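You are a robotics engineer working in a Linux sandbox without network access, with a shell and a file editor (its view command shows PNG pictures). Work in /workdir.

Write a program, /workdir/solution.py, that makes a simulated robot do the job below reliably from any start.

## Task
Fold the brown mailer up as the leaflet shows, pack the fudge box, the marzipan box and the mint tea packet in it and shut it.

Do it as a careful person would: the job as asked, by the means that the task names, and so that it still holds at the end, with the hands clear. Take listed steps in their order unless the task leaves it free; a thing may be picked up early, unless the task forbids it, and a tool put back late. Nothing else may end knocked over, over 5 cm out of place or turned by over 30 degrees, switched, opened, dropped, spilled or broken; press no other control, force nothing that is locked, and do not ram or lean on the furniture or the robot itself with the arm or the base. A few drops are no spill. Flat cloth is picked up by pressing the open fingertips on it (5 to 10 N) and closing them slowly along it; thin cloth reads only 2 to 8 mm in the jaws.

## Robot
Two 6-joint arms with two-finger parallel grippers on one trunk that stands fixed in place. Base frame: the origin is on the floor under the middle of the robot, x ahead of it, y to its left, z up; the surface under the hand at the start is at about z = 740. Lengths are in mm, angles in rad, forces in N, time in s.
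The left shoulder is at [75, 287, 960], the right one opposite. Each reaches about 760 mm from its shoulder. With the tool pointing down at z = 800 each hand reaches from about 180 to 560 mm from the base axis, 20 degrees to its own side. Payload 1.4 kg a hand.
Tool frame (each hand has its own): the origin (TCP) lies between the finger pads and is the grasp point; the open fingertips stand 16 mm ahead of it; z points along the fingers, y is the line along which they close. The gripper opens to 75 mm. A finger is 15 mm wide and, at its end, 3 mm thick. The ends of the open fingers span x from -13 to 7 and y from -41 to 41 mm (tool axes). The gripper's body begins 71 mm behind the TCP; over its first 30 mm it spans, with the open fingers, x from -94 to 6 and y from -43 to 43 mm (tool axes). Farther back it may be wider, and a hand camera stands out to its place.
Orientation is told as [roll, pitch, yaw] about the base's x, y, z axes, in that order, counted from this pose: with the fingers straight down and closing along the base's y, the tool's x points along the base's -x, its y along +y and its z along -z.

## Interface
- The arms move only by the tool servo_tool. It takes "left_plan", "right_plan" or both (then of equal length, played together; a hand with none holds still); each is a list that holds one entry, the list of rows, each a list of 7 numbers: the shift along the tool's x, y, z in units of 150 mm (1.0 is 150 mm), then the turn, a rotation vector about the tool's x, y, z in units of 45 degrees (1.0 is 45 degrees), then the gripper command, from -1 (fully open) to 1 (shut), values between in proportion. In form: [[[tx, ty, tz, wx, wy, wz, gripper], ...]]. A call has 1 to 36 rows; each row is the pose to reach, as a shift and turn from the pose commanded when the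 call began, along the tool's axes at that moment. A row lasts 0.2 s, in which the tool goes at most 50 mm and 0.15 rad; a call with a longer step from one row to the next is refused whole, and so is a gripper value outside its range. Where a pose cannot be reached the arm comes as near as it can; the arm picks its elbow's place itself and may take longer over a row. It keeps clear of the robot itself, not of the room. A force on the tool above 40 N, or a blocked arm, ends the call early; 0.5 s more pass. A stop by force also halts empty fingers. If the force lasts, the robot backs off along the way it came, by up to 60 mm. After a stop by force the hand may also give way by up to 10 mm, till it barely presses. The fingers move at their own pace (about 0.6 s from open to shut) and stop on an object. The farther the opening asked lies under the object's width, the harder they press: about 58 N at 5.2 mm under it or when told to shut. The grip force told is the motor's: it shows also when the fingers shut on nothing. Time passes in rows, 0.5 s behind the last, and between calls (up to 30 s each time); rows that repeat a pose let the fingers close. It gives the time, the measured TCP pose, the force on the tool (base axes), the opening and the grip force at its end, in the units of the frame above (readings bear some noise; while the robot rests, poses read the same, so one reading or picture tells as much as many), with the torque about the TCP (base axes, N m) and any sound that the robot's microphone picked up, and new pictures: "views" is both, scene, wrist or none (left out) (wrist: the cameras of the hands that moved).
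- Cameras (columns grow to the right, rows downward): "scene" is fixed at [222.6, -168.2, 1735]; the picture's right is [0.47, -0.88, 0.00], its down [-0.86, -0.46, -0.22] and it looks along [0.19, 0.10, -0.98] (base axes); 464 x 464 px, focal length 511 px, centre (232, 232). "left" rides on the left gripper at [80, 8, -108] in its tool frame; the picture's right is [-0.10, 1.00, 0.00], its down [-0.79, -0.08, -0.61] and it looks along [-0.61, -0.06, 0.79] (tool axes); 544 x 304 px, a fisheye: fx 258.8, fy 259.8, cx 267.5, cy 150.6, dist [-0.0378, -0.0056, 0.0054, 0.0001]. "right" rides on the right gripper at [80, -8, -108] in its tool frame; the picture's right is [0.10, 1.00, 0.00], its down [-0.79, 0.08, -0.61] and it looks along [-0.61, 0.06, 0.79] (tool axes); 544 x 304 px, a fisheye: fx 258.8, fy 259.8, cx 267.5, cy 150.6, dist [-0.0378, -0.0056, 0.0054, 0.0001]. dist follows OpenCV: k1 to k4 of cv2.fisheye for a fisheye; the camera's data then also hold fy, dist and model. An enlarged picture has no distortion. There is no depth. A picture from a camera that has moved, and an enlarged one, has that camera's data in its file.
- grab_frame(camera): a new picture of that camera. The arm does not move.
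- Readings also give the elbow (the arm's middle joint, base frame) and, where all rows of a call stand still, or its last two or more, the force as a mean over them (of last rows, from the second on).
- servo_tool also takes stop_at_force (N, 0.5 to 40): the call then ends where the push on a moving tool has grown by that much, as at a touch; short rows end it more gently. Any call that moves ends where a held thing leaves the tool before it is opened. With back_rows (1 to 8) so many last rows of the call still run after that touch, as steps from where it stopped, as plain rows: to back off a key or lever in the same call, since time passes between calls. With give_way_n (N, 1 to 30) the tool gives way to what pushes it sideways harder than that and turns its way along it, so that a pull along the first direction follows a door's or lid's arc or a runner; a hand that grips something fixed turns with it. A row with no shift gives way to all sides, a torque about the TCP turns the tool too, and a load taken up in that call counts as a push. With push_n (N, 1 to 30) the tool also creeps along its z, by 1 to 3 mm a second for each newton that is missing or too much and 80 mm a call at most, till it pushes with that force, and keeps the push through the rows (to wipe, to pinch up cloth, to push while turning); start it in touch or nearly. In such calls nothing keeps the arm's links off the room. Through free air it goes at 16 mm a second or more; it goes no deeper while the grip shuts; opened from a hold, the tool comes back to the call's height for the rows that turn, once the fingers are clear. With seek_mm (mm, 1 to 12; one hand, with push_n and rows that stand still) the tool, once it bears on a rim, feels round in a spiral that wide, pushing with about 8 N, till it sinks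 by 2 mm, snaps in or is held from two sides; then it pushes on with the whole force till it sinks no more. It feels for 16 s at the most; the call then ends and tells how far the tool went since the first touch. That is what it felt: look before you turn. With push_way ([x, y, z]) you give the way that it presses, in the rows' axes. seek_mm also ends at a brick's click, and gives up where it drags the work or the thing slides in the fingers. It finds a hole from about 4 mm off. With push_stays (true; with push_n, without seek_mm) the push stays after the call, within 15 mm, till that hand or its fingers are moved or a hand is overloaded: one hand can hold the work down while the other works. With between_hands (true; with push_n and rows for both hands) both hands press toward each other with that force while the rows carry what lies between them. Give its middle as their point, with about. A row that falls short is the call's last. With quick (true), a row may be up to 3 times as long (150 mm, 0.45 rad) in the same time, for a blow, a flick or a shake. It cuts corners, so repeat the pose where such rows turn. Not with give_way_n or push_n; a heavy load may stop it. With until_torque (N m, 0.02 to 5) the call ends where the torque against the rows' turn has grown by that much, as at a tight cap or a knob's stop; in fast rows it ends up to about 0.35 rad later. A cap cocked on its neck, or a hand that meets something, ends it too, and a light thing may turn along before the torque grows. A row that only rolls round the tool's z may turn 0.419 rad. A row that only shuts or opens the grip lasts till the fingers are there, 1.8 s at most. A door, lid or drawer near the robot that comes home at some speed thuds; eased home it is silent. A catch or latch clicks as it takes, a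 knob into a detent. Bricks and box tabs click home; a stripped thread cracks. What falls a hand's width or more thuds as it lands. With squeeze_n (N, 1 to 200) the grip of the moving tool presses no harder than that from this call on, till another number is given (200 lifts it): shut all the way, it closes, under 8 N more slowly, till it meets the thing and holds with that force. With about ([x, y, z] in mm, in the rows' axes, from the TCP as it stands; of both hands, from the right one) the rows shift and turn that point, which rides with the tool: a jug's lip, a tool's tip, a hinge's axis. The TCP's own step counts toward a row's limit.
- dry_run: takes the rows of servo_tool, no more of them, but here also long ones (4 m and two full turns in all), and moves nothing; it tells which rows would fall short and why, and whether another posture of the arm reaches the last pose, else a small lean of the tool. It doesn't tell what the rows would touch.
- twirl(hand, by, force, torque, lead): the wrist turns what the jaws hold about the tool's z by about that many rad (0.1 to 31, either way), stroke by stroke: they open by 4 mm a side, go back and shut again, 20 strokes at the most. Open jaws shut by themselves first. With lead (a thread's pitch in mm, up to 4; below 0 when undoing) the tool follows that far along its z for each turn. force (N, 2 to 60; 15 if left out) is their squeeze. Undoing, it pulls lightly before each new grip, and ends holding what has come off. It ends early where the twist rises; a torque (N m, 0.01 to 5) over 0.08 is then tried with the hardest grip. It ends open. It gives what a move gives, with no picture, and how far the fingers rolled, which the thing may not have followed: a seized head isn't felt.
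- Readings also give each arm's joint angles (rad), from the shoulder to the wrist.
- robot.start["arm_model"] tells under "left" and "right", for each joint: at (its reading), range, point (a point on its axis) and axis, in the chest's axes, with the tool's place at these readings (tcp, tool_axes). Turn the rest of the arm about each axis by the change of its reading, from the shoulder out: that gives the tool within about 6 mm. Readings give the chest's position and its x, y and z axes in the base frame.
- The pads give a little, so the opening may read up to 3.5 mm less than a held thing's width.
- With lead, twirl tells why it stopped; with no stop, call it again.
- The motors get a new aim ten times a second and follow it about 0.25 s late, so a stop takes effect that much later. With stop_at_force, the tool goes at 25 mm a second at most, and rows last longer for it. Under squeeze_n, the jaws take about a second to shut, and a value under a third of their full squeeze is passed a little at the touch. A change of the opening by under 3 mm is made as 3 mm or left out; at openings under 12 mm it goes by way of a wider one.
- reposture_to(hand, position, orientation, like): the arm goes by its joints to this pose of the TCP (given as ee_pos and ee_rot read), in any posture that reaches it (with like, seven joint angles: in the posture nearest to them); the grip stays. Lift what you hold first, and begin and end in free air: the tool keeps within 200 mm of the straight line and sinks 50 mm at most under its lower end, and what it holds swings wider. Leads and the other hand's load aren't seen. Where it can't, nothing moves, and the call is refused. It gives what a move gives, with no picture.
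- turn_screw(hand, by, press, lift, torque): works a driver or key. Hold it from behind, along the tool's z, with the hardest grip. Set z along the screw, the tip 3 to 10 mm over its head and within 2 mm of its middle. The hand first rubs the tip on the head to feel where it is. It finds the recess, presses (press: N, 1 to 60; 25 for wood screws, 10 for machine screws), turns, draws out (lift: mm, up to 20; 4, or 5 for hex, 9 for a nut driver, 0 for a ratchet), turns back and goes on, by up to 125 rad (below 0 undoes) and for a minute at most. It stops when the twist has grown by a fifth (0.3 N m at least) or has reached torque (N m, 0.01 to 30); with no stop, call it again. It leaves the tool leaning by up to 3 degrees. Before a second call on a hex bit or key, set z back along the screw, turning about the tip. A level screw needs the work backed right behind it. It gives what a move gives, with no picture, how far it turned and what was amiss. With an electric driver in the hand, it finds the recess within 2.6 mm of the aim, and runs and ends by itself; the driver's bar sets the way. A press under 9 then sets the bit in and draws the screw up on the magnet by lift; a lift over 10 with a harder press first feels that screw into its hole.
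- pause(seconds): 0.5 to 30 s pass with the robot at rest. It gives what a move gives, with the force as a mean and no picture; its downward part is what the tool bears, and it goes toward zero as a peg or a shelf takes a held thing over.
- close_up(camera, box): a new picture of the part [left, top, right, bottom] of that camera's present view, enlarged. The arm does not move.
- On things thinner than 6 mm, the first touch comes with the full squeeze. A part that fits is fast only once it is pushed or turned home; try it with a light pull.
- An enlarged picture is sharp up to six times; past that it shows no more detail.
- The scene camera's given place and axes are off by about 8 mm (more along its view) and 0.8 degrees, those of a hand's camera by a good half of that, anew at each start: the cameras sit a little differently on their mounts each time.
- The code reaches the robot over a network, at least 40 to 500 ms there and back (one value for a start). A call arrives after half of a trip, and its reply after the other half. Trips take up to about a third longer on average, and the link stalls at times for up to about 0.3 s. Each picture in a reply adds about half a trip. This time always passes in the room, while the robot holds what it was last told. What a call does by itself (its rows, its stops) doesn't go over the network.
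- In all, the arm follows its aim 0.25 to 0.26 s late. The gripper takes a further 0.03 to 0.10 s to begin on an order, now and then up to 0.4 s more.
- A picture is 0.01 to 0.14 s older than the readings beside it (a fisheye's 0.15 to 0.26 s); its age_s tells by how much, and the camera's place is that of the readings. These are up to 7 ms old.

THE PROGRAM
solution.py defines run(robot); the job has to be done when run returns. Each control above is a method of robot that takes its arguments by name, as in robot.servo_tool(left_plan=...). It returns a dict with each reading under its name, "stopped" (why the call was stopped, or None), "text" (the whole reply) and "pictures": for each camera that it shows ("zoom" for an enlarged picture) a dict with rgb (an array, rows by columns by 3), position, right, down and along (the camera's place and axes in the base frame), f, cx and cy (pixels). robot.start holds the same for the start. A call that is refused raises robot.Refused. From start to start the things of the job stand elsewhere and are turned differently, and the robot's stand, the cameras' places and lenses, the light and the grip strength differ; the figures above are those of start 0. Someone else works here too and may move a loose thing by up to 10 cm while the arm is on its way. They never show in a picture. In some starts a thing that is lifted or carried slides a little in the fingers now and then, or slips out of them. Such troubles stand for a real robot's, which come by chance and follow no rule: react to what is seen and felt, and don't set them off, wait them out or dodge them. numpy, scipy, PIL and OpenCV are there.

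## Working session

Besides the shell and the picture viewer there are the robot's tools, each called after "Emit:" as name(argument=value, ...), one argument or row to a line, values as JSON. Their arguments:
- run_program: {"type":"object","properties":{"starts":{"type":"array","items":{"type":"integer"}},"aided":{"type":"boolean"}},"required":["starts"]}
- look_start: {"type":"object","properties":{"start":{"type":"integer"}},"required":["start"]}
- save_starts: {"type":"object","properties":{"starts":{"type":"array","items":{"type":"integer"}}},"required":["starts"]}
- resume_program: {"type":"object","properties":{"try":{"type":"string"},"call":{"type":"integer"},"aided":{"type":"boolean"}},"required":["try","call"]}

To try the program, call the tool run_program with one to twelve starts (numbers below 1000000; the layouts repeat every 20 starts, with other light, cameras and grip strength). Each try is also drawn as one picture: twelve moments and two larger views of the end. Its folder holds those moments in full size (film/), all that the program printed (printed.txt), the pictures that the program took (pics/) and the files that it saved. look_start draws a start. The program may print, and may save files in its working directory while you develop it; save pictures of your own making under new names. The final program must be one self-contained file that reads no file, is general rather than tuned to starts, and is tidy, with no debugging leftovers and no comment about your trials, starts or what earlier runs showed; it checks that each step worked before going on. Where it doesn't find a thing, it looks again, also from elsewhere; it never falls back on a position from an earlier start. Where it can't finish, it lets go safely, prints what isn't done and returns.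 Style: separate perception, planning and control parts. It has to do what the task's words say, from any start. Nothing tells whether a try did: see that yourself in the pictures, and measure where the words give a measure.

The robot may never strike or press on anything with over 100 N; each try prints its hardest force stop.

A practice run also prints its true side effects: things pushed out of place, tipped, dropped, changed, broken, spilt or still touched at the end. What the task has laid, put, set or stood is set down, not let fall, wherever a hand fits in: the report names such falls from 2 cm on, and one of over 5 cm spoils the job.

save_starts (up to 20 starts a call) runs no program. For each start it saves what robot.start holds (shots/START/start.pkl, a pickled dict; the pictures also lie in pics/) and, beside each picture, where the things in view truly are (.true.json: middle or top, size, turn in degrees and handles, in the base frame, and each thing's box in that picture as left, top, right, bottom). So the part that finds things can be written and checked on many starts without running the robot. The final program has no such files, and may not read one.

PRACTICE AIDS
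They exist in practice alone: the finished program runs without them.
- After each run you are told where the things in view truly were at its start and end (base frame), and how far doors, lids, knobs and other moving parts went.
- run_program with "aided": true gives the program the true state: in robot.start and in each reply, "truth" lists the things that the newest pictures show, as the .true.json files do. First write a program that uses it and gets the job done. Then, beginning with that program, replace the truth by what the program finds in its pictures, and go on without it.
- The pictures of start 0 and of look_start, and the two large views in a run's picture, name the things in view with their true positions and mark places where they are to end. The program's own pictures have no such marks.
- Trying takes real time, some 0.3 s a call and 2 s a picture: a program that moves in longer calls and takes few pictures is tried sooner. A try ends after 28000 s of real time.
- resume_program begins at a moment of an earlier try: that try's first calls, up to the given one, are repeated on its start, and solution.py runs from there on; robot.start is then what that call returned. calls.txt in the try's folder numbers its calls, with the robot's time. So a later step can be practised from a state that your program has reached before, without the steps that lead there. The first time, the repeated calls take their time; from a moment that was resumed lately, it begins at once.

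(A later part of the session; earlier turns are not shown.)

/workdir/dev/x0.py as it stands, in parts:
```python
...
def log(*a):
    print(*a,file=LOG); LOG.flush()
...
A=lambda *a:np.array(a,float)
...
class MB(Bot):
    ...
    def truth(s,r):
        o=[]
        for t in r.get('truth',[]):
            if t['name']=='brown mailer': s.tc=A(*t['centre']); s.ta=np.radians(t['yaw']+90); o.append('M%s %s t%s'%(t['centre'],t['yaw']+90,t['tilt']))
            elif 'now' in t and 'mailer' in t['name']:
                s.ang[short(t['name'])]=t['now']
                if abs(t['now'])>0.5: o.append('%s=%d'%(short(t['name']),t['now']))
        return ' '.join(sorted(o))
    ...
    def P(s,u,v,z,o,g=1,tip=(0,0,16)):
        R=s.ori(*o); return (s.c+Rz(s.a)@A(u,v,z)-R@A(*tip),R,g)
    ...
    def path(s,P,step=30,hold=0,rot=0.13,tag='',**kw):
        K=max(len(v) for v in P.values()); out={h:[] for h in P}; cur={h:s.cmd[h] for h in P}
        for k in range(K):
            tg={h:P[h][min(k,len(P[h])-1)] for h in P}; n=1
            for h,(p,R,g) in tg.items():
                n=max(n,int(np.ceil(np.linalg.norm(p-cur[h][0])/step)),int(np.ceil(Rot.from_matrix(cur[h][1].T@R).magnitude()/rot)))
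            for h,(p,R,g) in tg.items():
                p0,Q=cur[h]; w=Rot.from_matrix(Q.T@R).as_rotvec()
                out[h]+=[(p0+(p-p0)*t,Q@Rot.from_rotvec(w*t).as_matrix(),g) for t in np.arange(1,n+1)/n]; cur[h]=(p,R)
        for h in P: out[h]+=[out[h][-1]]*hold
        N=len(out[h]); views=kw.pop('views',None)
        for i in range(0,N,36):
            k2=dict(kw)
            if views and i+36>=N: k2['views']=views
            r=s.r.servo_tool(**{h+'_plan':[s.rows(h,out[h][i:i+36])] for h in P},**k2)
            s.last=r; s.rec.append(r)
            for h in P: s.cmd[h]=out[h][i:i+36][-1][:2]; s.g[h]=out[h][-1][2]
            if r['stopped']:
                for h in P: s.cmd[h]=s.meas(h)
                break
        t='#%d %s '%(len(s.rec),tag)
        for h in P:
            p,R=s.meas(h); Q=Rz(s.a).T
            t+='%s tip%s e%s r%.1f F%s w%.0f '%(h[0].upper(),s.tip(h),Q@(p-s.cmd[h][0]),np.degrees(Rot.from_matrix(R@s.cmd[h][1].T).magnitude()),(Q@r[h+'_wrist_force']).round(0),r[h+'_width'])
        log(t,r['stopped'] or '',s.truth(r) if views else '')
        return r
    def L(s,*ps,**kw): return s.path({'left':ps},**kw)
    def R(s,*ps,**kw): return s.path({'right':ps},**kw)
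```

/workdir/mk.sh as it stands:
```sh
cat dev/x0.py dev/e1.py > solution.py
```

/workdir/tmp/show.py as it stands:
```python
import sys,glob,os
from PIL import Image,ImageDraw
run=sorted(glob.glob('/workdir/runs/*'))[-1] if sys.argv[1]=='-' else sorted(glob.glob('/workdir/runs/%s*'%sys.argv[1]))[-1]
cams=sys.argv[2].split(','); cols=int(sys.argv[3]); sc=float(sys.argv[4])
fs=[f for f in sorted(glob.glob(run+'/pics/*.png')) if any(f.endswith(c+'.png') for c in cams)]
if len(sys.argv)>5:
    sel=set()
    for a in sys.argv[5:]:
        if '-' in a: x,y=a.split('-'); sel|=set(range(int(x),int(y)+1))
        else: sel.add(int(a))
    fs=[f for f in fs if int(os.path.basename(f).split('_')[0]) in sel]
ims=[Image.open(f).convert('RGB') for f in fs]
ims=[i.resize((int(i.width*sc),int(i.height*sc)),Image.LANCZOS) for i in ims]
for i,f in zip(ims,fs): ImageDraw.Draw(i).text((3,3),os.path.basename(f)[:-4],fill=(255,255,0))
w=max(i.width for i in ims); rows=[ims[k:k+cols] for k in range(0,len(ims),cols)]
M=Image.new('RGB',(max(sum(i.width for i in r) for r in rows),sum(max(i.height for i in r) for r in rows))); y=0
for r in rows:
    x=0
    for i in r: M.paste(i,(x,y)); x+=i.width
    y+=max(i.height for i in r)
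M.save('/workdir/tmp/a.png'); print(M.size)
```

Emit:
run_program(
  starts=[5],
  aided=true,
)

```text
start 5: the program ran to its end; ended at 50 s after 23 calls; force stops 0; side effects: gift box is still touched; picture: runs/007_start5/film.png
truly, at the start (base frame, mm): brown mailer middle [386.0, 24.0, 741.0], turned -97.0 degrees; fudge box middle [598.0, 234.0, 749.0], turned -13.0 degrees; brown mailer inside top [390.0, 23.0, 743.0], turned -97.0 degrees; marzipan box middle [415.0, -254.0, 749.0], turned -15.0 degrees; mint tea packet middle [544.0, -218.0, 749.0], turned 103.0 degrees; waste strainer middle [361.0, 481.0, 765.0], turned -90.0 degrees; waste bowl middle [361.0, 571.0, 780.0], turned -90.0 degrees; brown mailer right inner wall middle [362.0, -169.0, 741.0], turned to 0.0 degrees (shut 90.0, open 0.0); brown mailer right front ear middle [283.0, -80.0, 741.0], turned to -0.0 degrees (shut 90.0, open 0.0); brown mailer right wall top middle [366.0, -135.0, 741.0], turned to 0.0 degrees (shut 90.0, open 0.0); brown mailer right outer wall middle [370.0, -100.0, 741.0], turned to -0.0 degrees (shut 90.0, open 0.0); thumb screw middle [451.0, 481.0, 779.0], turned -90.0 degrees; brown mailer right back ear middle [460.0, -103.0, 741.0], turned to 0.0 degrees (shut 90.0, open 0.0); waste gasket middle [451.0, 571.0, 765.0], turned -90.0 degrees; brown mailer front wall middle [297.0, 35.0, 741.0], turned to 0.0 degrees (shut 90.0, open 0.0); long slat middle [461.0, -353.0, 770.0], turned -180.0 degrees
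truly, at the end (base frame, mm): brown mailer middle [388.0, 23.0, 741.0], turned -96.0 degrees; fudge box middle [598.0, 234.0, 749.0], turned -13.0 degrees; brown mailer inside top [392.0, 23.0, 743.0], turned -96.0 degrees; marzipan box middle [415.0, -254.0, 749.0], turned -15.0 degrees; mint tea packet middle [544.0, -218.0, 749.0], turned 103.0 degrees; brown mailer left outer wall middle [402.0, 147.0, 742.0], turned to 0.0 degrees (shut 90.0, open 0.0); brown mailer front wall middle [298.0, 33.0, 742.0], turned to 0.7 degrees (shut 90.0, open 0.0); brown mailer back wall middle [478.0, 13.0, 741.0], turned to 0.0 degrees (shut 90.0, open 0.0); brown mailer left back ear middle [489.0, 128.0, 742.0], turned to 0.0 degrees (shut 90.0, open 0.0); brown mailer right front ear middle [286.0, -82.0, 742.0], turned to 0.0 degrees (shut 90.0, open 0.0); brown mailer left wall top middle [406.0, 182.0, 742.0], turned to -0.0 degrees (shut 90.0, open 0.0); brown mailer left front ear middle [312.0, 149.0, 742.0], turned to -0.0 degrees (shut 90.0, open 0.0); brown mailer left inner wall middle [410.0, 216.0, 742.0], turned to -0.0 degrees (shut 90.0, open 0.0); brown mailer left lid wing middle [578.0, 107.0, 742.0], turned to 0.0 degrees (shut 90.0, open 0.0); brown mailer lid middle [566.0, 3.0, 742.0], turned to -0.0 degrees (shut 90.0, open 0.0); brown mailer right outer wall middle [373.0, -101.0, 742.0], turned to 0.0 degrees (shut 90.0, open 0.0)
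truly, parts that move: brown mailer right inner wall turns from 90 (shut) to 0 (open) degrees: 0 at the start, 0 to 0 on the way, 0 at the end; brown mailer right front ear turns from 90 (shut) to 0 (open) degrees: -0 at the start, -0 to -0 on the way, 0 at the end; brown mailer right wall top turns from 90 (shut) to 0 (open) degrees: 0 at the start, 0 to 0 on the way, -0 at the end; brown mailer right outer wall turns from 90 (shut) to 0 (open) degrees: -0 at the start, -0 to -0 on the way, 0 at the end; brown mailer right back ear turns from 90 (shut) to 0 (open) degrees: 0 at the start, 0 to 0 on the way, 0 at the end; brown mailer front wall turns from 90 (shut) to 0 (open) degrees: 0 at the start, 0 to 0.7 on the way, 0.7 at the end; brown mailer left outer wall turns from 90 (shut) to 0 (open) degrees: -0 at the start, -0 to -0 on the way, 0 at the end; brown mailer left back ear turns from 90 (shut) to 0 (open) degrees: 0 at the start, 0 to 0 on the way, 0 at the end
```

```bash
cd /workdir; ./lg
```

```text
#1 L tip[27.3 52.9 23.4] e[-2.5 2.6 3.4] r1.4 F[-1 -1 2] w0 R tip[-132.1 -43.9 22.8] e[-3.9 -3.7 2.8] r1.4 F[-2 0 2] w0 
#2 L tip[27.2 50.8 0.2] e[-2.6 0.8 15.2] r1.2 F[-1 3 27] w0 
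#3 ((90, 0, 0), -1) R tip[-89.1 -50.6 2.5] e[-2.4 -0.5 4.5] r0.6 F[-2 -1 9] w75 
#4 R tip[-86.4 -50.1 4.2] e[-16.9 -0.1 5.2] r3.9 F[-11 -2 12] w74 M[386, 24, 741.0] -7.0 t0
#5 R tip[-69.1 -48.7 13.1] e[-2.5 1.2 -2.9] r0.5 F[0 2 -3] w75 M[386, 24, 741.0] -7.0 t0
#6 R tip[-69 -48.8 13.9] e[-2.4 1.1 -3.1] r0.5 F[2 3 -2] w75 M[386, 24, 741.0] -7.0 t0
#7 ((90, -5, 0), -1) R tip[-89 -50.7 5.1] e[-2.2 -0.7 3.9] r0.7 F[-0 -2 8] w75 
#8 R tip[-83 -52.5 4.1] e[-13.5 -2.5 1.9] r3.2 F[-8 -3 7] w75 M[386, 24, 741.0] -7.0 t0
#9 R tip[-77.7 -52.8 15.6] e[-10.3 -2.7 -3.6] r2.7 F[-1 1 -4] w75 M[387, 23, 741.0] -7.0 t0
#10 R tip[-70.4 -51.3 18.2] e[-3.5 -1.3 -2] r0.8 F[2 3 -3] w75 M[387, 23, 741.0] -7.0 t0
#11 ((90, -10, 0), 1) R tip[-128.6 -51.3 0.9] e[-1.4 -1.3 3.5] r1.0 F[-1 -1 6] w0 
#12 R tip[-125.4 -52.2 0.9] e[-15.5 -2.1 2.6] r3.6 F[-9 -2 11] w0 M[387, 23, 741.0] -7.0 t0
#13 R tip[-112.5 -52.1 12] e[-5.3 -2 -3.4] r1.2 F[-0 1 -4] w0 M[387, 23, 741.0] -7.0 t0 fW=0
#14 R tip[-110.2 -51.5 13.7] e[-3.1 -1.4 -2.7] r0.7 F[-0 2 -4] w0 M[387, 23, 741.0] -7.0 t0 fW=0
#15 ((90, 0, 0), -1) R tip[-86.8 -51.9 2.9] e[-0.3 -1.8 4.9] r0.6 F[1 3 9] w74 
#16 R tip[-83 -51.8 5.5] e[-23 -1.7 6.4] r5.6 F[-13 -1 14] w74 M[388, 23, 741.0] -7.0 t0 fW=0
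#17 R tip[-61.4 -51.2 7.7] e[-4.6 -1.1 -8.3] r1.0 F[-1 1 -3] w75 M[388, 23, 741.0] -7.0 t0 fW=0
#18 R tip[-61.1 -51 7.9] e[-4.3 -1 -9.1] r0.9 F[0 1 -4] w75 M[388, 23, 741.0] -7.0 t0 fW=0
#19 R tip[-62.1 -48.7 13.4] e[-1.4 1.2 -9.1] r0.6 F[4 5 -3] w75 M[388, 23, 741.0] -6.0 t0 fW=0
#20 R tip[-61.7 -49.1 13.5] e[-17.6 0.8 -25.5] r0.6 F[1 1 -2] w75 M[388, 23, 741.0] -6.0 t0 fW=0
#21 R tip[-62 -48.9 13.6] e[-40.4 1 -31.4] r0.6 F[1 2 -2] w75 M[388, 23, 741.0] -6.0 t0 fW=0
#22 R tip[-133.2 -49.5 39.8] e[-40.6 0.5 -30.2] r0.8 F[2 5 -3] w75 M[388, 23, 741.0] -6.0 t0 fW=0
#23 R tip[-133.3 -49.6 40.3] e[-40.6 0.4 -30.7] r0.7 F[2 4 -2] w75 M[388, 23, 741.0] -6.0 t0 fW=0
```

```bash
cd /workdir; python3 - <<'E'
s=open('dev/x0.py').read()
s=s.replace("""        log(t,r['stopped'] or '',s.truth(r) if views else '')""","""        ex={k:v for k,v in r.items() if not any(k.endswith(e) for e in ('stopped','text','clock','_pos','_rot','_force','_torque','_width','angles','_elbow','z of','position','axes','truth','pictures'))}
        log(t,r['stopped'] or '',s.truth(r) if views else '',ex or '')""")
s+='''    def zoom(s,h,half=40,c=None):
        c=c or {'right':(261,122),'left':(268,122)}[h]
        r=s.r.close_up(camera=h,box=[c[0]-half,c[1]-half,c[0]+half,c[1]+half]); s.rec.append(r); return r
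'''
open('dev/x0.py','w').write(s)
E
cat > dev/e1.py <<'E'
def run(robot):
    b=MB(robot); P=b.P
    oL=(-45,10,20); oR=(90,0,0)
    b.path({'left':[P(30,60,200,oL),P(30,60,20,oL)],'right':[P(-128,-40,200,oR),P(-128,-40,20,oR)]})
    b.L(P(30,60,-15,oL),step=5,hold=1)
    for oR,g,tip,push in (((90,-10,0),1,(0,-3,16),15),((90,0,0),-1,(0,37.5,16),15)):
        v=-50
        Q=lambda u,z:P(u,v,z,oR,g,tip)
        b.R(Q(-122,20),Q(-122,10),Q(-122,-3),step=5,hold=1,tag=str((oR,g)))
        c=(261,122) if g>0 else (327,125)
        b.zoom('right',25,c)
        for u,z in ((-122,2),(-118,2),(-114,2),(-110,2),(-106,2),(-106,5),(-106,8),(-106,11),(-106,14)):
            b.R(Q(u,z),step=4); log(b.truth(b.zoom('right',25,c)))
        if b.ang['fW']>4: break
E
sh mk.sh
```

```text
(no output)
```

Emit:
run_program(
  starts=[5],
  aided=true,
)

```text
start 5: the program ran to its end; ended at 27 s after 42 calls; force stops 0; side effects: none; picture: runs/008_start5/film.png
truly, at the start (base frame, mm): brown mailer middle [386.0, 24.0, 741.0], turned -97.0 degrees; fudge box middle [598.0, 234.0, 749.0], turned -13.0 degrees; brown mailer inside top [390.0, 23.0, 743.0], turned -97.0 degrees; marzipan box middle [415.0, -254.0, 749.0], turned -15.0 degrees; mint tea packet middle [544.0, -218.0, 749.0], turned 103.0 degrees; waste strainer middle [361.0, 481.0, 765.0], turned -90.0 degrees; waste bowl middle [361.0, 571.0, 780.0], turned -90.0 degrees; brown mailer right inner wall middle [362.0, -169.0, 741.0], turned to 0.0 degrees (shut 90.0, open 0.0); brown mailer right front ear middle [283.0, -80.0, 741.0], turned to -0.0 degrees (shut 90.0, open 0.0); brown mailer right wall top middle [366.0, -135.0, 741.0], turned to 0.0 degrees (shut 90.0, open 0.0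); brown mailer right outer wall middle [370.0, -100.0, 741.0], turned to -0.0 degrees (shut 90.0, open 0.0); thumb screw middle [451.0, 481.0, 779.0], turned -90.0 degrees; brown mailer right back ear middle [460.0, -103.0, 741.0], turned to 0.0 degrees (shut 90.0, open 0.0); waste gasket middle [451.0, 571.0, 765.0], turned -90.0 degrees; brown mailer front wall middle [297.0, 35.0, 741.0], turned to 0.0 degrees (shut 90.0, open 0.0); long slat middle [461.0, -353.0, 770.0], turned -180.0 degrees
truly, at the end (base frame, mm): brown mailer middle [386.0, 24.0, 741.0], turned -97.0 degrees; fudge box middle [598.0, 234.0, 749.0], turned -13.0 degrees; brown mailer inside top [390.0, 23.0, 743.0], turned -97.0 degrees; marzipan box middle [415.0, -254.0, 749.0], turned -15.0 degrees; mint tea packet middle [544.0, -218.0, 749.0], turned 103.0 degrees; brown mailer left outer wall middle [402.0, 148.0, 741.0], turned to -0.0 degrees (shut 90.0, open 0.0); brown mailer left wall top middle [407.0, 183.0, 741.0], turned to 0.0 degrees (shut 90.0, open 0.0); brown mailer left back ear middle [490.0, 128.0, 741.0], turned to 0.0 degrees (shut 90.0, open 0.0); brown mailer left inner wall middle [411.0, 217.0, 741.0], turned to 0.0 degrees (shut 90.0, open 0.0); brown mailer left front ear middle [313.0, 151.0, 741.0], turned to -0.0 degrees (shut 90.0, open 0.0); brown mailer back wall middle [476.0, 12.0, 741.0], turned to -0.0 degrees (shut 90.0, open 0.0); brown mailer front wall middle [297.0, 35.0, 741.0], turned to 0.0 degrees (shut 90.0, open 0.0); brown mailer right front ear middle [283.0, -80.0, 741.0], turned to -0.0 degrees (shut 90.0, open 0.0); brown mailer right outer wall middle [370.0, -100.0, 741.0], turned to -0.0 degrees (shut 90.0, open 0.0); brown mailer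 left lid wing middle [578.0, 106.0, 741.0], turned to 0.0 degrees (shut 90.0, open 0.0); brown mailer right wall top middle [366.0, -135.0, 741.0], turned to 0.0 degrees (shut 90.0, open 0.0)
truly, parts that move: brown mailer right inner wall turns from 90 (shut) to 0 (open) degrees: 0 at the start, 0 to 0 on the way, 0 at the end; brown mailer right front ear turns from 90 (shut) to 0 (open) degrees: -0 at the start, -0 to -0 on the way, -0 at the end; brown mailer right wall top turns from 90 (shut) to 0 (open) degrees: 0 at the start, 0 to 0 on the way, 0 at the end; brown mailer right outer wall turns from 90 (shut) to 0 (open) degrees: -0 at the start, -0 to -0 on the way, -0 at the end; brown mailer right back ear turns from 90 (shut) to 0 (open) degrees: 0 at the start, 0 to 0 on the way, 0 at the end; brown mailer front wall turns from 90 (shut) to 0 (open) degrees: 0 at the start, 0 to 0 on the way, 0 at the end; brown mailer left outer wall turns from 90 (shut) to 0 (open) degrees: -0 at the start, -0 to -0 on the way, -0 at the end; brown mailer left wall top turns from 90 (shut) to 0 (open) degrees: 0 at the start, 0 to 0 on the way, 0 at the end
```

```bash
cd /workdir; ./lg;  python3 tmp/show.py - zoom 5 0.55
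```

```text
#1 L tip[16.8 86.1 200] e[-13.9 25.7 180.2] r4.7 F[-10 1 -3] w0 R tip[-129.4 -38.3 200.5] e[-1.3 1.6 180.5] r1.4 F[-3 -6 -2] w0 {'left hand out of reach, approached as far as the arm can': 'row 14 (row 14: joint 4 at its end (1 is at the shoulder); short by 29
#2 L tip[14.3 86.8 162.6] e[-16.1 26.4 177.8] r4.7 F[9 -2 1] w0 
#3 ((90, -10, 0), 1) R tip[-127 -51.2 177.4] e[-1.9 -1.2 181] r0.8 F[1 -1 1] w0 
#5 R tip[-126 -48.7 179.8] e[-1 1.2 178.4] r0.8 F[-1 -3 -3] w0 
M[386, 24, 741.0] -7.0 t0
#7 R tip[-123.2 -47.3 181.9] e[-2.2 2.5 180.5] r0.8 F[-3 -5 -1] w0 
M[386, 24, 741.0] -7.0 t0
#9 R tip[-118.7 -48.1 181.8] e[-1.7 1.7 180.4] r0.7 F[-2 -5 -2] w0 
M[386, 24, 741.0] -7.0 t0
#11 R tip[-114.7 -48.2 181.9] e[-1.6 1.6 180.5] r0.8 F[-4 -6 -2] w0 
M[386, 24, 741.0] -7.0 t0
#13 R tip[-110.4 -48.2 182.1] e[-1.4 1.6 180.7] r0.8 F[-3 -6 -2] w0 
M[386, 24, 741.0] -7.0 t0
#15 R tip[-110.1 -48.2 183.6] e[-1.1 1.7 179.2] r0.7 F[-3 -5 -3] w0 
M[386, 24, 741.0] -7.0 t0
#17 R tip[-110 -47.3 187.9] e[-1 2.6 180.5] r0.7 F[-2 -4 -2] w0 
M[386, 24, 741.0] -7.0 t0
#19 R tip[-109.6 -47.7 190.1] e[-0.6 2.2 179.7] r0.8 F[-3 -4 -2] w0 
M[386, 24, 741.0] -7.0 t0
#21 R tip[-110 -48 192.8] e[-0.9 1.9 179.4] r0.6 F[-2 -4 -3] w0 
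M[386, 24, 741.0] -7.0 t0
#23 ((90, 0, 0), -1) R tip[-84.9 -51.2 179] e[-0.5 -1.1 182] r0.7 F[-0 -0 4] w75 
#25 R tip[-82.9 -49.6 182] e[1.4 0.3 180] r0.8 F[-4 -5 -2] w75 
M[386, 24, 741.0] -7.0 t0
#27 R tip[-79 -49.5 182.8] e[1.4 0.4 180.8] r0.9 F[-5 -6 -2] w75 
M[386, 24, 741.0] -7.0 t0
#29 R tip[-76 -49.4 182.5] e[0.4 0.6 180.5] r0.9 F[-4 -6 -3] w75 
M[386, 24, 741.0] -7.0 t0
#31 R tip[-71.9 -49.6 182.5] e[0.4 0.3 180.5] r0.9 F[-4 -7 -2] w75 
M[386, 24, 741.0] -7.0 t0
#33 R tip[-67.7 -50.1 182.2] e[0.6 -0.1 180.2] r0.9 F[-5 -6 -2] w75 
M[386, 24, 741.0] -7.0 t0
#35 R tip[-67.3 -48.9 185.2] e[1 1 180.2] r0.9 F[-3 -5 -1] w75 
M[386, 24, 741.0] -7.0 t0
#37 R tip[-67.2 -49.6 187.8] e[1.2 0.3 179.8] r0.8 F[-3 -3 -2] w75 
M[386, 24, 741.0] -7.0 t0
#39 R tip[-67.4 -49.5 191.4] e[0.9 0.5 180.4] r0.8 F[-5 -6 -1] w75 
M[386, 24, 741.0] -7.0 t0
#41 R tip[-67.4 -49.6 193.6] e[0.9 0.4 179.6] r0.8 F[-4 -6 -2] w75 
M[386, 24, 741.0] -7.0 t0
(1495, 1196)
```

View /workdir/tmp/a.png

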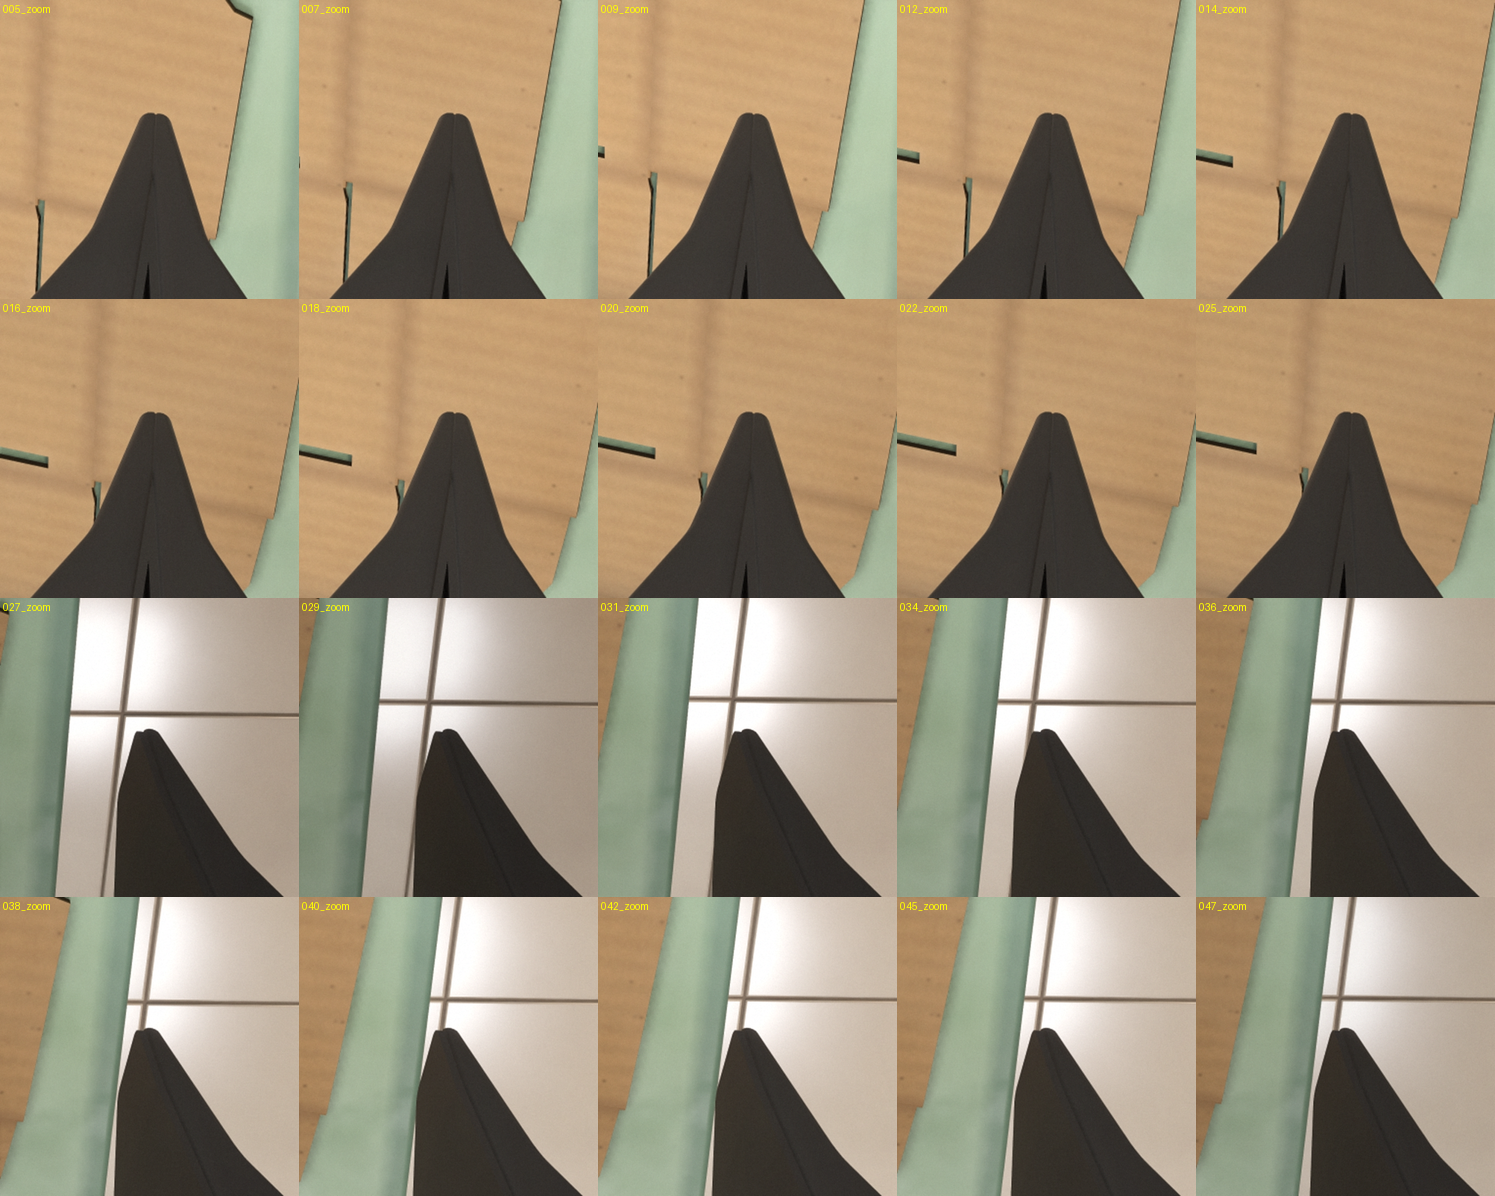

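```bash
cd /workdir; cat >> dev/x0.py <<'E'
class Kin:
    def __init__(s,start,h):
        m=start['arm_model'][h]; idx=[0,1,3,4,5,6]; o=A(*start['chest position'])
        s.q0=A(*m['at'])[idx]; s.lim=A(*m['range'])[idx]; s.pt=A(*m['point'])[idx]+o
        s.ax=A(*m['axis'])[idx]; s.ax/=np.linalg.norm(s.ax,axis=1)[:,None]
        s.p=A(*m['tcp'])+o; s.R=Rot.from_matrix(A(*m['tool_axes']).T).as_matrix()
    def fk(s,q):
        R=np.eye(3); t=np.zeros(3); pts=[]; axs=[]
        for i in range(6):
            pts.append(R@s.pt[i]+t); axs.append(R@s.ax[i])
            Q=cv2.Rodrigues(s.ax[i]*(q[i]-s.q0[i]))[0]
            t=t+R@(s.pt[i]-Q@s.pt[i]); R=R@Q
        return R@s.p+t,R@s.R,np.array(pts),np.array(axs)
    def ik(s,p,R,q=None):
        q=(s.q0 if q is None else q).copy()
        for it in range(60):
            P,Q,pts,axs=s.fk(q)
            e=np.r_[(p-P)/200,cv2.Rodrigues(R@Q.T)[0].ravel()]
            if np.abs(e).max()<1e-4: break
            J=np.r_[np.cross(axs,P-pts).T/200,axs.T]
            d=np.linalg.solve(J.T@J+1e-4*np.eye(6),J.T@e)
            q+=d*min(1,0.4/np.abs(d).max())
        return q,np.minimum(q-s.lim[:,0],s.lim[:,1]-q).min() if np.abs(e).max()<1e-3 else -9
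import cv2
E
python3 - <<'E'
s=open('dev/x0.py').read()
s=s.replace("""ex or '')""","""ex or '')
        if any('short' in str(v) for v in ex.values()): raise RuntimeError('short')""")
open('dev/x0.py','w').write(s)
E
sed -i 's/oL=(-45,10,20)/oL=(-45,0,15)/' dev/e1.py; sh mk.sh
```

```text
(no output)
```

Emit:
run_program(
  starts=[5],
  aided=true,
)

```text
start 5: the program ran to its end; ended at 28 s after 42 calls; force stops 0; side effects: gift box is still touched; picture: runs/009_start5/film.png
truly, at the start (base frame, mm): brown mailer middle [386.0, 24.0, 741.0], turned -97.0 degrees; fudge box middle [598.0, 234.0, 749.0], turned -13.0 degrees; brown mailer inside top [390.0, 23.0, 743.0], turned -97.0 degrees; marzipan box middle [415.0, -254.0, 749.0], turned -15.0 degrees; mint tea packet middle [544.0, -218.0, 749.0], turned 103.0 degrees; waste strainer middle [361.0, 481.0, 765.0], turned -90.0 degrees; waste bowl middle [361.0, 571.0, 780.0], turned -90.0 degrees; brown mailer right inner wall middle [362.0, -169.0, 741.0], turned to 0.0 degrees (shut 90.0, open 0.0); brown mailer right front ear middle [283.0, -80.0, 741.0], turned to -0.0 degrees (shut 90.0, open 0.0); brown mailer right wall top middle [366.0, -135.0, 741.0], turned to 0.0 degrees (shut 90.0, open 0.0); brown mailer right outer wall middle [370.0, -100.0, 741.0], turned to -0.0 degrees (shut 90.0, open 0.0); thumb screw middle [451.0, 481.0, 779.0], turned -90.0 degrees; brown mailer right back ear middle [460.0, -103.0, 741.0], turned to 0.0 degrees (shut 90.0, open 0.0); waste gasket middle [451.0, 571.0, 765.0], turned -90.0 degrees; brown mailer front wall middle [297.0, 35.0, 741.0], turned to 0.0 degrees (shut 90.0, open 0.0); long slat middle [461.0, -353.0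, 770.0], turned -180.0 degrees
truly, at the end (base frame, mm): brown mailer middle [387.0, 23.0, 741.0], turned -97.0 degrees; fudge box middle [598.0, 234.0, 749.0], turned -13.0 degrees; brown mailer inside top [391.0, 23.0, 743.0], turned -97.0 degrees; marzipan box middle [415.0, -254.0, 749.0], turned -15.0 degrees; mint tea packet middle [544.0, -218.0, 749.0], turned 103.0 degrees; brown mailer front wall middle [298.0, 34.0, 742.0], turned to 0.7 degrees (shut 90.0, open 0.0); brown mailer left outer wall middle [402.0, 147.0, 742.0], turned to 0.0 degrees (shut 90.0, open 0.0); brown mailer right front ear middle [286.0, -82.0, 742.0], turned to 0.0 degrees (shut 90.0, open 0.0); brown mailer left back ear middle [489.0, 128.0, 742.0], turned to 0.0 degrees (shut 90.0, open 0.0); brown mailer back wall middle [478.0, 13.0, 742.0], turned to 0.0 degrees (shut 90.0, open 0.0); brown mailer left wall top middle [406.0, 182.0, 742.0], turned to -0.0 degrees (shut 90.0, open 0.0); brown mailer right outer wall middle [373.0, -101.0, 742.0], turned to 0.0 degrees (shut 90.0, open 0.0); brown mailer left front ear middle [312.0, 149.0, 742.0], turned to 0.0 degrees (shut 90.0, open 0.0); brown mailer left inner wall middle [410.0, 216.0, 742.0], turned to -0.0 degrees (shut 90.0, open 0.0); brown mailer right wall top middle [369.0, -136.0, 742.0], turned to 0.0 degrees (shut 90.0, open 0.0); brown mailer left lid wing middle [578.0, 107.0, 742.0], turned to 0.0 degrees (shut 90.0, open 0.0)
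truly, parts that move: brown mailer right inner wall turns from 90 (shut) to 0 (open) degrees: 0 at the start, 0 to 0 on the way, 0 at the end; brown mailer right front ear turns from 90 (shut) to 0 (open) degrees: -0 at the start, -0 to -0 on the way, 0 at the end; brown mailer right wall top turns from 90 (shut) to 0 (open) degrees: 0 at the start, 0 to 0 on the way, 0 at the end; brown mailer right outer wall turns from 90 (shut) to 0 (open) degrees: -0 at the start, -0 to -0 on the way, 0 at the end; brown mailer right back ear turns from 90 (shut) to 0 (open) degrees: 0 at the start, 0 to 0 on the way, 0 at the end; brown mailer front wall turns from 90 (shut) to 0 (open) degrees: 0 at the start, 0 to 3.9 on the way, 0.7 at the end; brown mailer left outer wall turns from 90 (shut) to 0 (open) degrees: -0 at the start, -0 to -0 on the way, 0 at the end; brown mailer left back ear turns from 90 (shut) to 0 (open) degrees: 0 at the start, 0 to 0 on the way, 0 at the end
```

```bash
cd /workdir; ./lg | paste -sd' ' | sed 's/#/\n#/g';  python3 tmp/show.py - zoom 5 0.55
```

```text
#1 L tip[27 63 23.3] e[-2.9 2.8 3.3] r1.4 F[-1 -1 2] w0 R tip[-132.1 -43.9 22.8] e[-3.9 -3.7 2.8] r1.4 F[-2 0 2] w0  
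#2 L tip[27.5 60.6 0.1] e[-2.3 0.6 15.1] r1.2 F[-1 2 27] w0  
#3 ((90, -10, 0), 1) R tip[-126.3 -52.4 0.6] e[-1.3 -2.2 4.2] r0.8 F[-1 -1 10] w0  
#5 R tip[-126.2 -51.4 1.8] e[-1.2 -1.3 0.4] r0.8 F[0 1 1] w0  M[386, 24, 741.0] -7.0 t0 
#7 R tip[-122.9 -51.3 1.8] e[-1.9 -1.2 0.4] r0.4 F[-3 -3 2] w0  M[386, 24, 741.0] -7.0 t0 
#9 R tip[-122.5 -50.7 1.9] e[-5.3 -0.7 0.5] r1.0 F[-5 -4 3] w0  M[386, 24, 741.0] -7.0 t0 
#11 R tip[-122.2 -50.7 1.7] e[-8.8 -0.8 0.3] r1.8 F[-6 -5 2] w0  M[386, 24, 741.0] -7.0 t0 
#13 R tip[-121.5 -50.8 1.1] e[-11.9 -0.8 -0.2] r2.7 F[-8 -4 5] w0  M[386, 24, 741.0] -7.0 t0 
#15 R tip[-121 -50.9 2.6] e[-11.3 -0.9 -1.7] r2.8 F[-7 -4 -0] w0  M[387, 24, 741.0] -7.0 t0 
#17 R tip[-121.3 -50.9 3.2] e[-11.6 -0.9 -4.1] r2.7 F[-4 3 -4] w0  M[387, 24, 741.0] -7.0 t0 
#19 R tip[-115.5 -52 7.1] e[-6.1 -1.9 -3.3] r1.5 F[-1 1 -3] w0  M[387, 24, 741.0] -7.0 t0 fW=0 
#21 R tip[-112.3 -50.4 11.1] e[-3.2 -0.4 -2.3] r0.6 F[-0 1 -3] w0  M[387, 24, 741.0] -7.0 t0 fW=0 
#23 ((90, 0, 0), -1) R tip[-85.4 -52.3 2.7] e[-0.9 -2.1 5.7] r0.6 F[-2 -3 11] w75  
#25 R tip[-85.1 -51.5 3.5] e[-0.7 -1.4 1.5] r0.5 F[-0 0 4] w75  M[387, 24, 741.0] -7.0 t0 fW=0 
#27 R tip[-83 -52.2 3.5] e[-2.5 -2.1 1.5] r0.5 F[-4 -6 1] w75  M[387, 24, 741.0] -7.0 t0 fW=0 
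#29 R tip[-82.7 -52.1 2.9] e[-6 -1.9 0.9] r1.2 F[-6 -5 3] w75  M[387, 24, 741.0] -7.0 t0 fW=0 
#31 R tip[-82.1 -52.2 3.7] e[-9.2 -2.1 1.7] r1.8 F[-8 -4 4] w75  M[387, 24, 741.0] -7.0 t0 fW=1 
#33 R tip[-81.8 -52.3 4] e[-12.5 -2.2 2] r2.7 F[-8 -3 5] w75  M[387, 24, 741.0] -7.0 t0 fW=2 
#35 R tip[-81.6 -52.2 4.7] e[-12.3 -2.1 -0.3] r2.9 F[-8 -3 1] w75  M[387, 24, 741.0] -7.0 t0 fW=3 
#37 R tip[-81.6 -52 5.5] e[-12.3 -1.9 -2.5] r2.9 F[-2 2 -3] w75  M[387, 23, 741.0] -7.0 t0 fW=3 
#39 R tip[-80.8 -52.5 6.9] e[-11.5 -2.4 -4.1] r2.9 F[-3 2 -5] w75  M[387, 23, 741.0] -7.0 t0 fW=3 
#41 R tip[-77.6 -52.7 10.4] e[-8.5 -2.6 -3.6] r2.2 F[0 2 -4] w75  M[387, 23, 741.0] -7.0 t0 fW=0
(1495, 1196)
```

View /workdir/tmp/a.png

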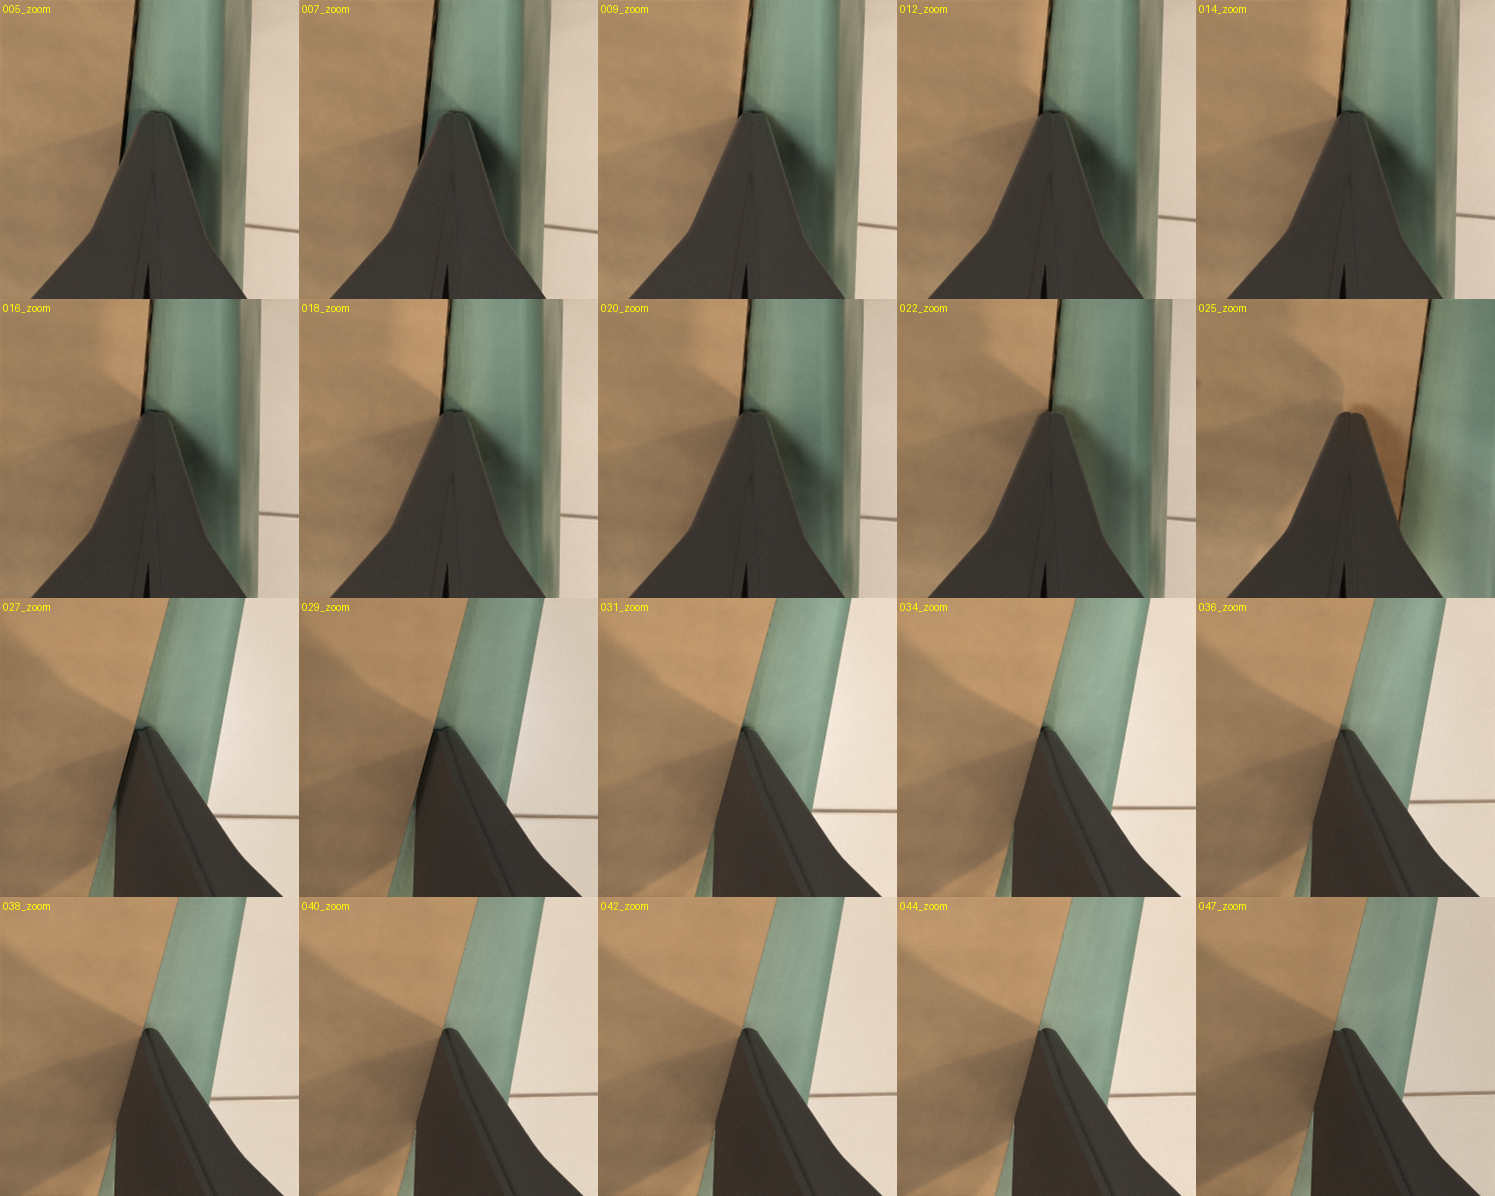

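```bash
cd /workdir; cat > dev/e1.py <<'E'
def run(robot):
    b=MB(robot); P=b.P
    oL=(-45,0,15); oR=(90,0,0)
    b.path({'left':[P(40,70,200,oL),P(40,70,20,oL)],'right':[P(-128,-40,200,oR),P(-128,-40,20,oR)]})
    b.L(P(40,70,-15,oL),step=5,hold=1)
    for oR,g,tip,push in (((90,-6,0),-1,(0,37.5,16),12),((90,-12,0),-1,(0,37.5,16),12),((90,-18,0),-1,(0,37.5,16),12),((90,-10,0),-1,(0,37.5,16),20),((90,-20,0),1,(0,-3,16),20)):
        v=-60
        Q=lambda u,z:P(u,v,z,oR,g,tip)
        b.R(Q(-122,20),Q(-122,10),Q(-122,-3),step=5,hold=1,tag=str((oR,g)))
        z0=b.tip('right',tip)[2]+0.5
        c=(261,122) if g>0 else (327,125)
        b.R(Q(-122,z0),Q(-121+push,z0),step=4); log(b.truth(b.zoom('right',25,c)))
        for z in (6,12,20):
            b.R(Q(-121+push+z*.1,z0+z),step=4); log(b.truth(b.zoom('right',25,c)))
        if b.ang['fW']>6: break
    for t in (30,50,70,90):
        t=np.radians(t); b.R(Q(-59-45*np.cos(t),45*np.sin(t)),step=8,hold=1,views='wrist')
    b.R(Q(-130,70),step=8,hold=1,views='both')
    b.R(Q(-130,71),step=8,hold=20,views='both')
E
sh mk.sh
```

```text
(no output)
```

Emit:
run_program(
  starts=[5],
  aided=true,
)

```text
start 5: the program ran to its end; ended at 62 s after 53 calls; force stops 0; side effects: gift box is still touched; picture: runs/010_start5/film.png
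truly, at the start (base frame, mm): brown mailer middle [386.0, 24.0, 741.0], turned -97.0 degrees; fudge box middle [598.0, 234.0, 749.0], turned -13.0 degrees; brown mailer inside top [390.0, 23.0, 743.0], turned -97.0 degrees; marzipan box middle [415.0, -254.0, 749.0], turned -15.0 degrees; mint tea packet middle [544.0, -218.0, 749.0], turned 103.0 degrees; waste strainer middle [361.0, 481.0, 765.0], turned -90.0 degrees; waste bowl middle [361.0, 571.0, 780.0], turned -90.0 degrees; brown mailer right inner wall middle [362.0, -169.0, 741.0], turned to 0.0 degrees (shut 90.0, open 0.0); brown mailer right front ear middle [283.0, -80.0, 741.0], turned to -0.0 degrees (shut 90.0, open 0.0); brown mailer right wall top middle [366.0, -135.0, 741.0], turned to 0.0 degrees (shut 90.0, open 0.0); brown mailer right outer wall middle [370.0, -100.0, 741.0], turned to -0.0 degrees (shut 90.0, open 0.0); thumb screw middle [451.0, 481.0, 779.0], turned -90.0 degrees; brown mailer right back ear middle [460.0, -103.0, 741.0], turned to 0.0 degrees (shut 90.0, open 0.0); waste gasket middle [451.0, 571.0, 765.0], turned -90.0 degrees; brown mailer front wall middle [297.0, 35.0, 741.0], turned to 0.0 degrees (shut 90.0, open 0.0); long slat middle [461.0, -353.0, 770.0], turned -180.0 degrees
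truly, at the end (base frame, mm): brown mailer middle [392.0, 20.0, 741.0], turned -94.0 degrees; fudge box middle [598.0, 234.0, 749.0], turned -13.0 degrees; brown mailer inside top [396.0, 20.0, 743.0], turned -94.0 degrees; marzipan box middle [415.0, -254.0, 749.0], turned -15.0 degrees; mint tea packet middle [544.0, -218.0, 749.0], turned 103.0 degrees; brown mailer left outer wall middle [400.0, 145.0, 742.0], turned to 0.0 degrees (shut 90.0, open 0.0); brown mailer left back ear middle [488.0, 130.0, 742.0], turned to 0.0 degrees (shut 90.0, open 0.0); brown mailer left wall top middle [402.0, 179.0, 742.0], turned to -0.0 degrees (shut 90.0, open 0.0); brown mailer back wall middle [482.0, 14.0, 741.0], turned to 0.0 degrees (shut 90.0, open 0.0); brown mailer front wall middle [302.0, 26.0, 742.0], turned to 0.5 degrees (shut 90.0, open 0.0); brown mailer right front ear middle [295.0, -90.0, 742.0], turned to 0.0 degrees (shut 90.0, open 0.0); brown mailer left inner wall middle [404.0, 214.0, 742.0], turned to -0.0 degrees (shut 90.0, open 0.0); brown mailer left front ear middle [310.0, 142.0, 742.0], turned to 0.0 degrees (shut 90.0, open 0.0); brown mailer left lid wing middle [578.0, 113.0, 742.0], turned to 0.0 degrees (shut 90.0, open 0.0); brown mailer lid middle [571.0, 8.0, 742.0], turned to -0.0 degrees (shut 90.0, open 0.0); brown mailer right outer wall middle [383.0, -105.0, 742.0], turned to 0.0 degrees (shut 90.0, open 0.0)
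truly, parts that move: brown mailer right inner wall turns from 90 (shut) to 0 (open) degrees: 0 at the start, 0 to 0 on the way, 0 at the end; brown mailer right front ear turns from 90 (shut) to 0 (open) degrees: -0 at the start, -0 to -0 on the way, 0 at the end; brown mailer right wall top turns from 90 (shut) to 0 (open) degrees: 0 at the start, 0 to 0 on the way, -0 at the end; brown mailer right outer wall turns from 90 (shut) to 0 (open) degrees: -0 at the start, -0 to -0 on the way, 0 at the end; brown mailer right back ear turns from 90 (shut) to 0 (open) degrees: 0 at the start, 0 to 0 on the way, 0 at the end; brown mailer front wall turns from 90 (shut) to 0 (open) degrees: 0 at the start, 0 to 6 on the way, 0.5 at the end; brown mailer left outer wall turns from 90 (shut) to 0 (open) degrees: -0 at the start, -0 to -0 on the way, 0 at the end; brown mailer left back ear turns from 90 (shut) to 0 (open) degrees: 0 at the start, 0 to 0 on the way, 0 at the end
```

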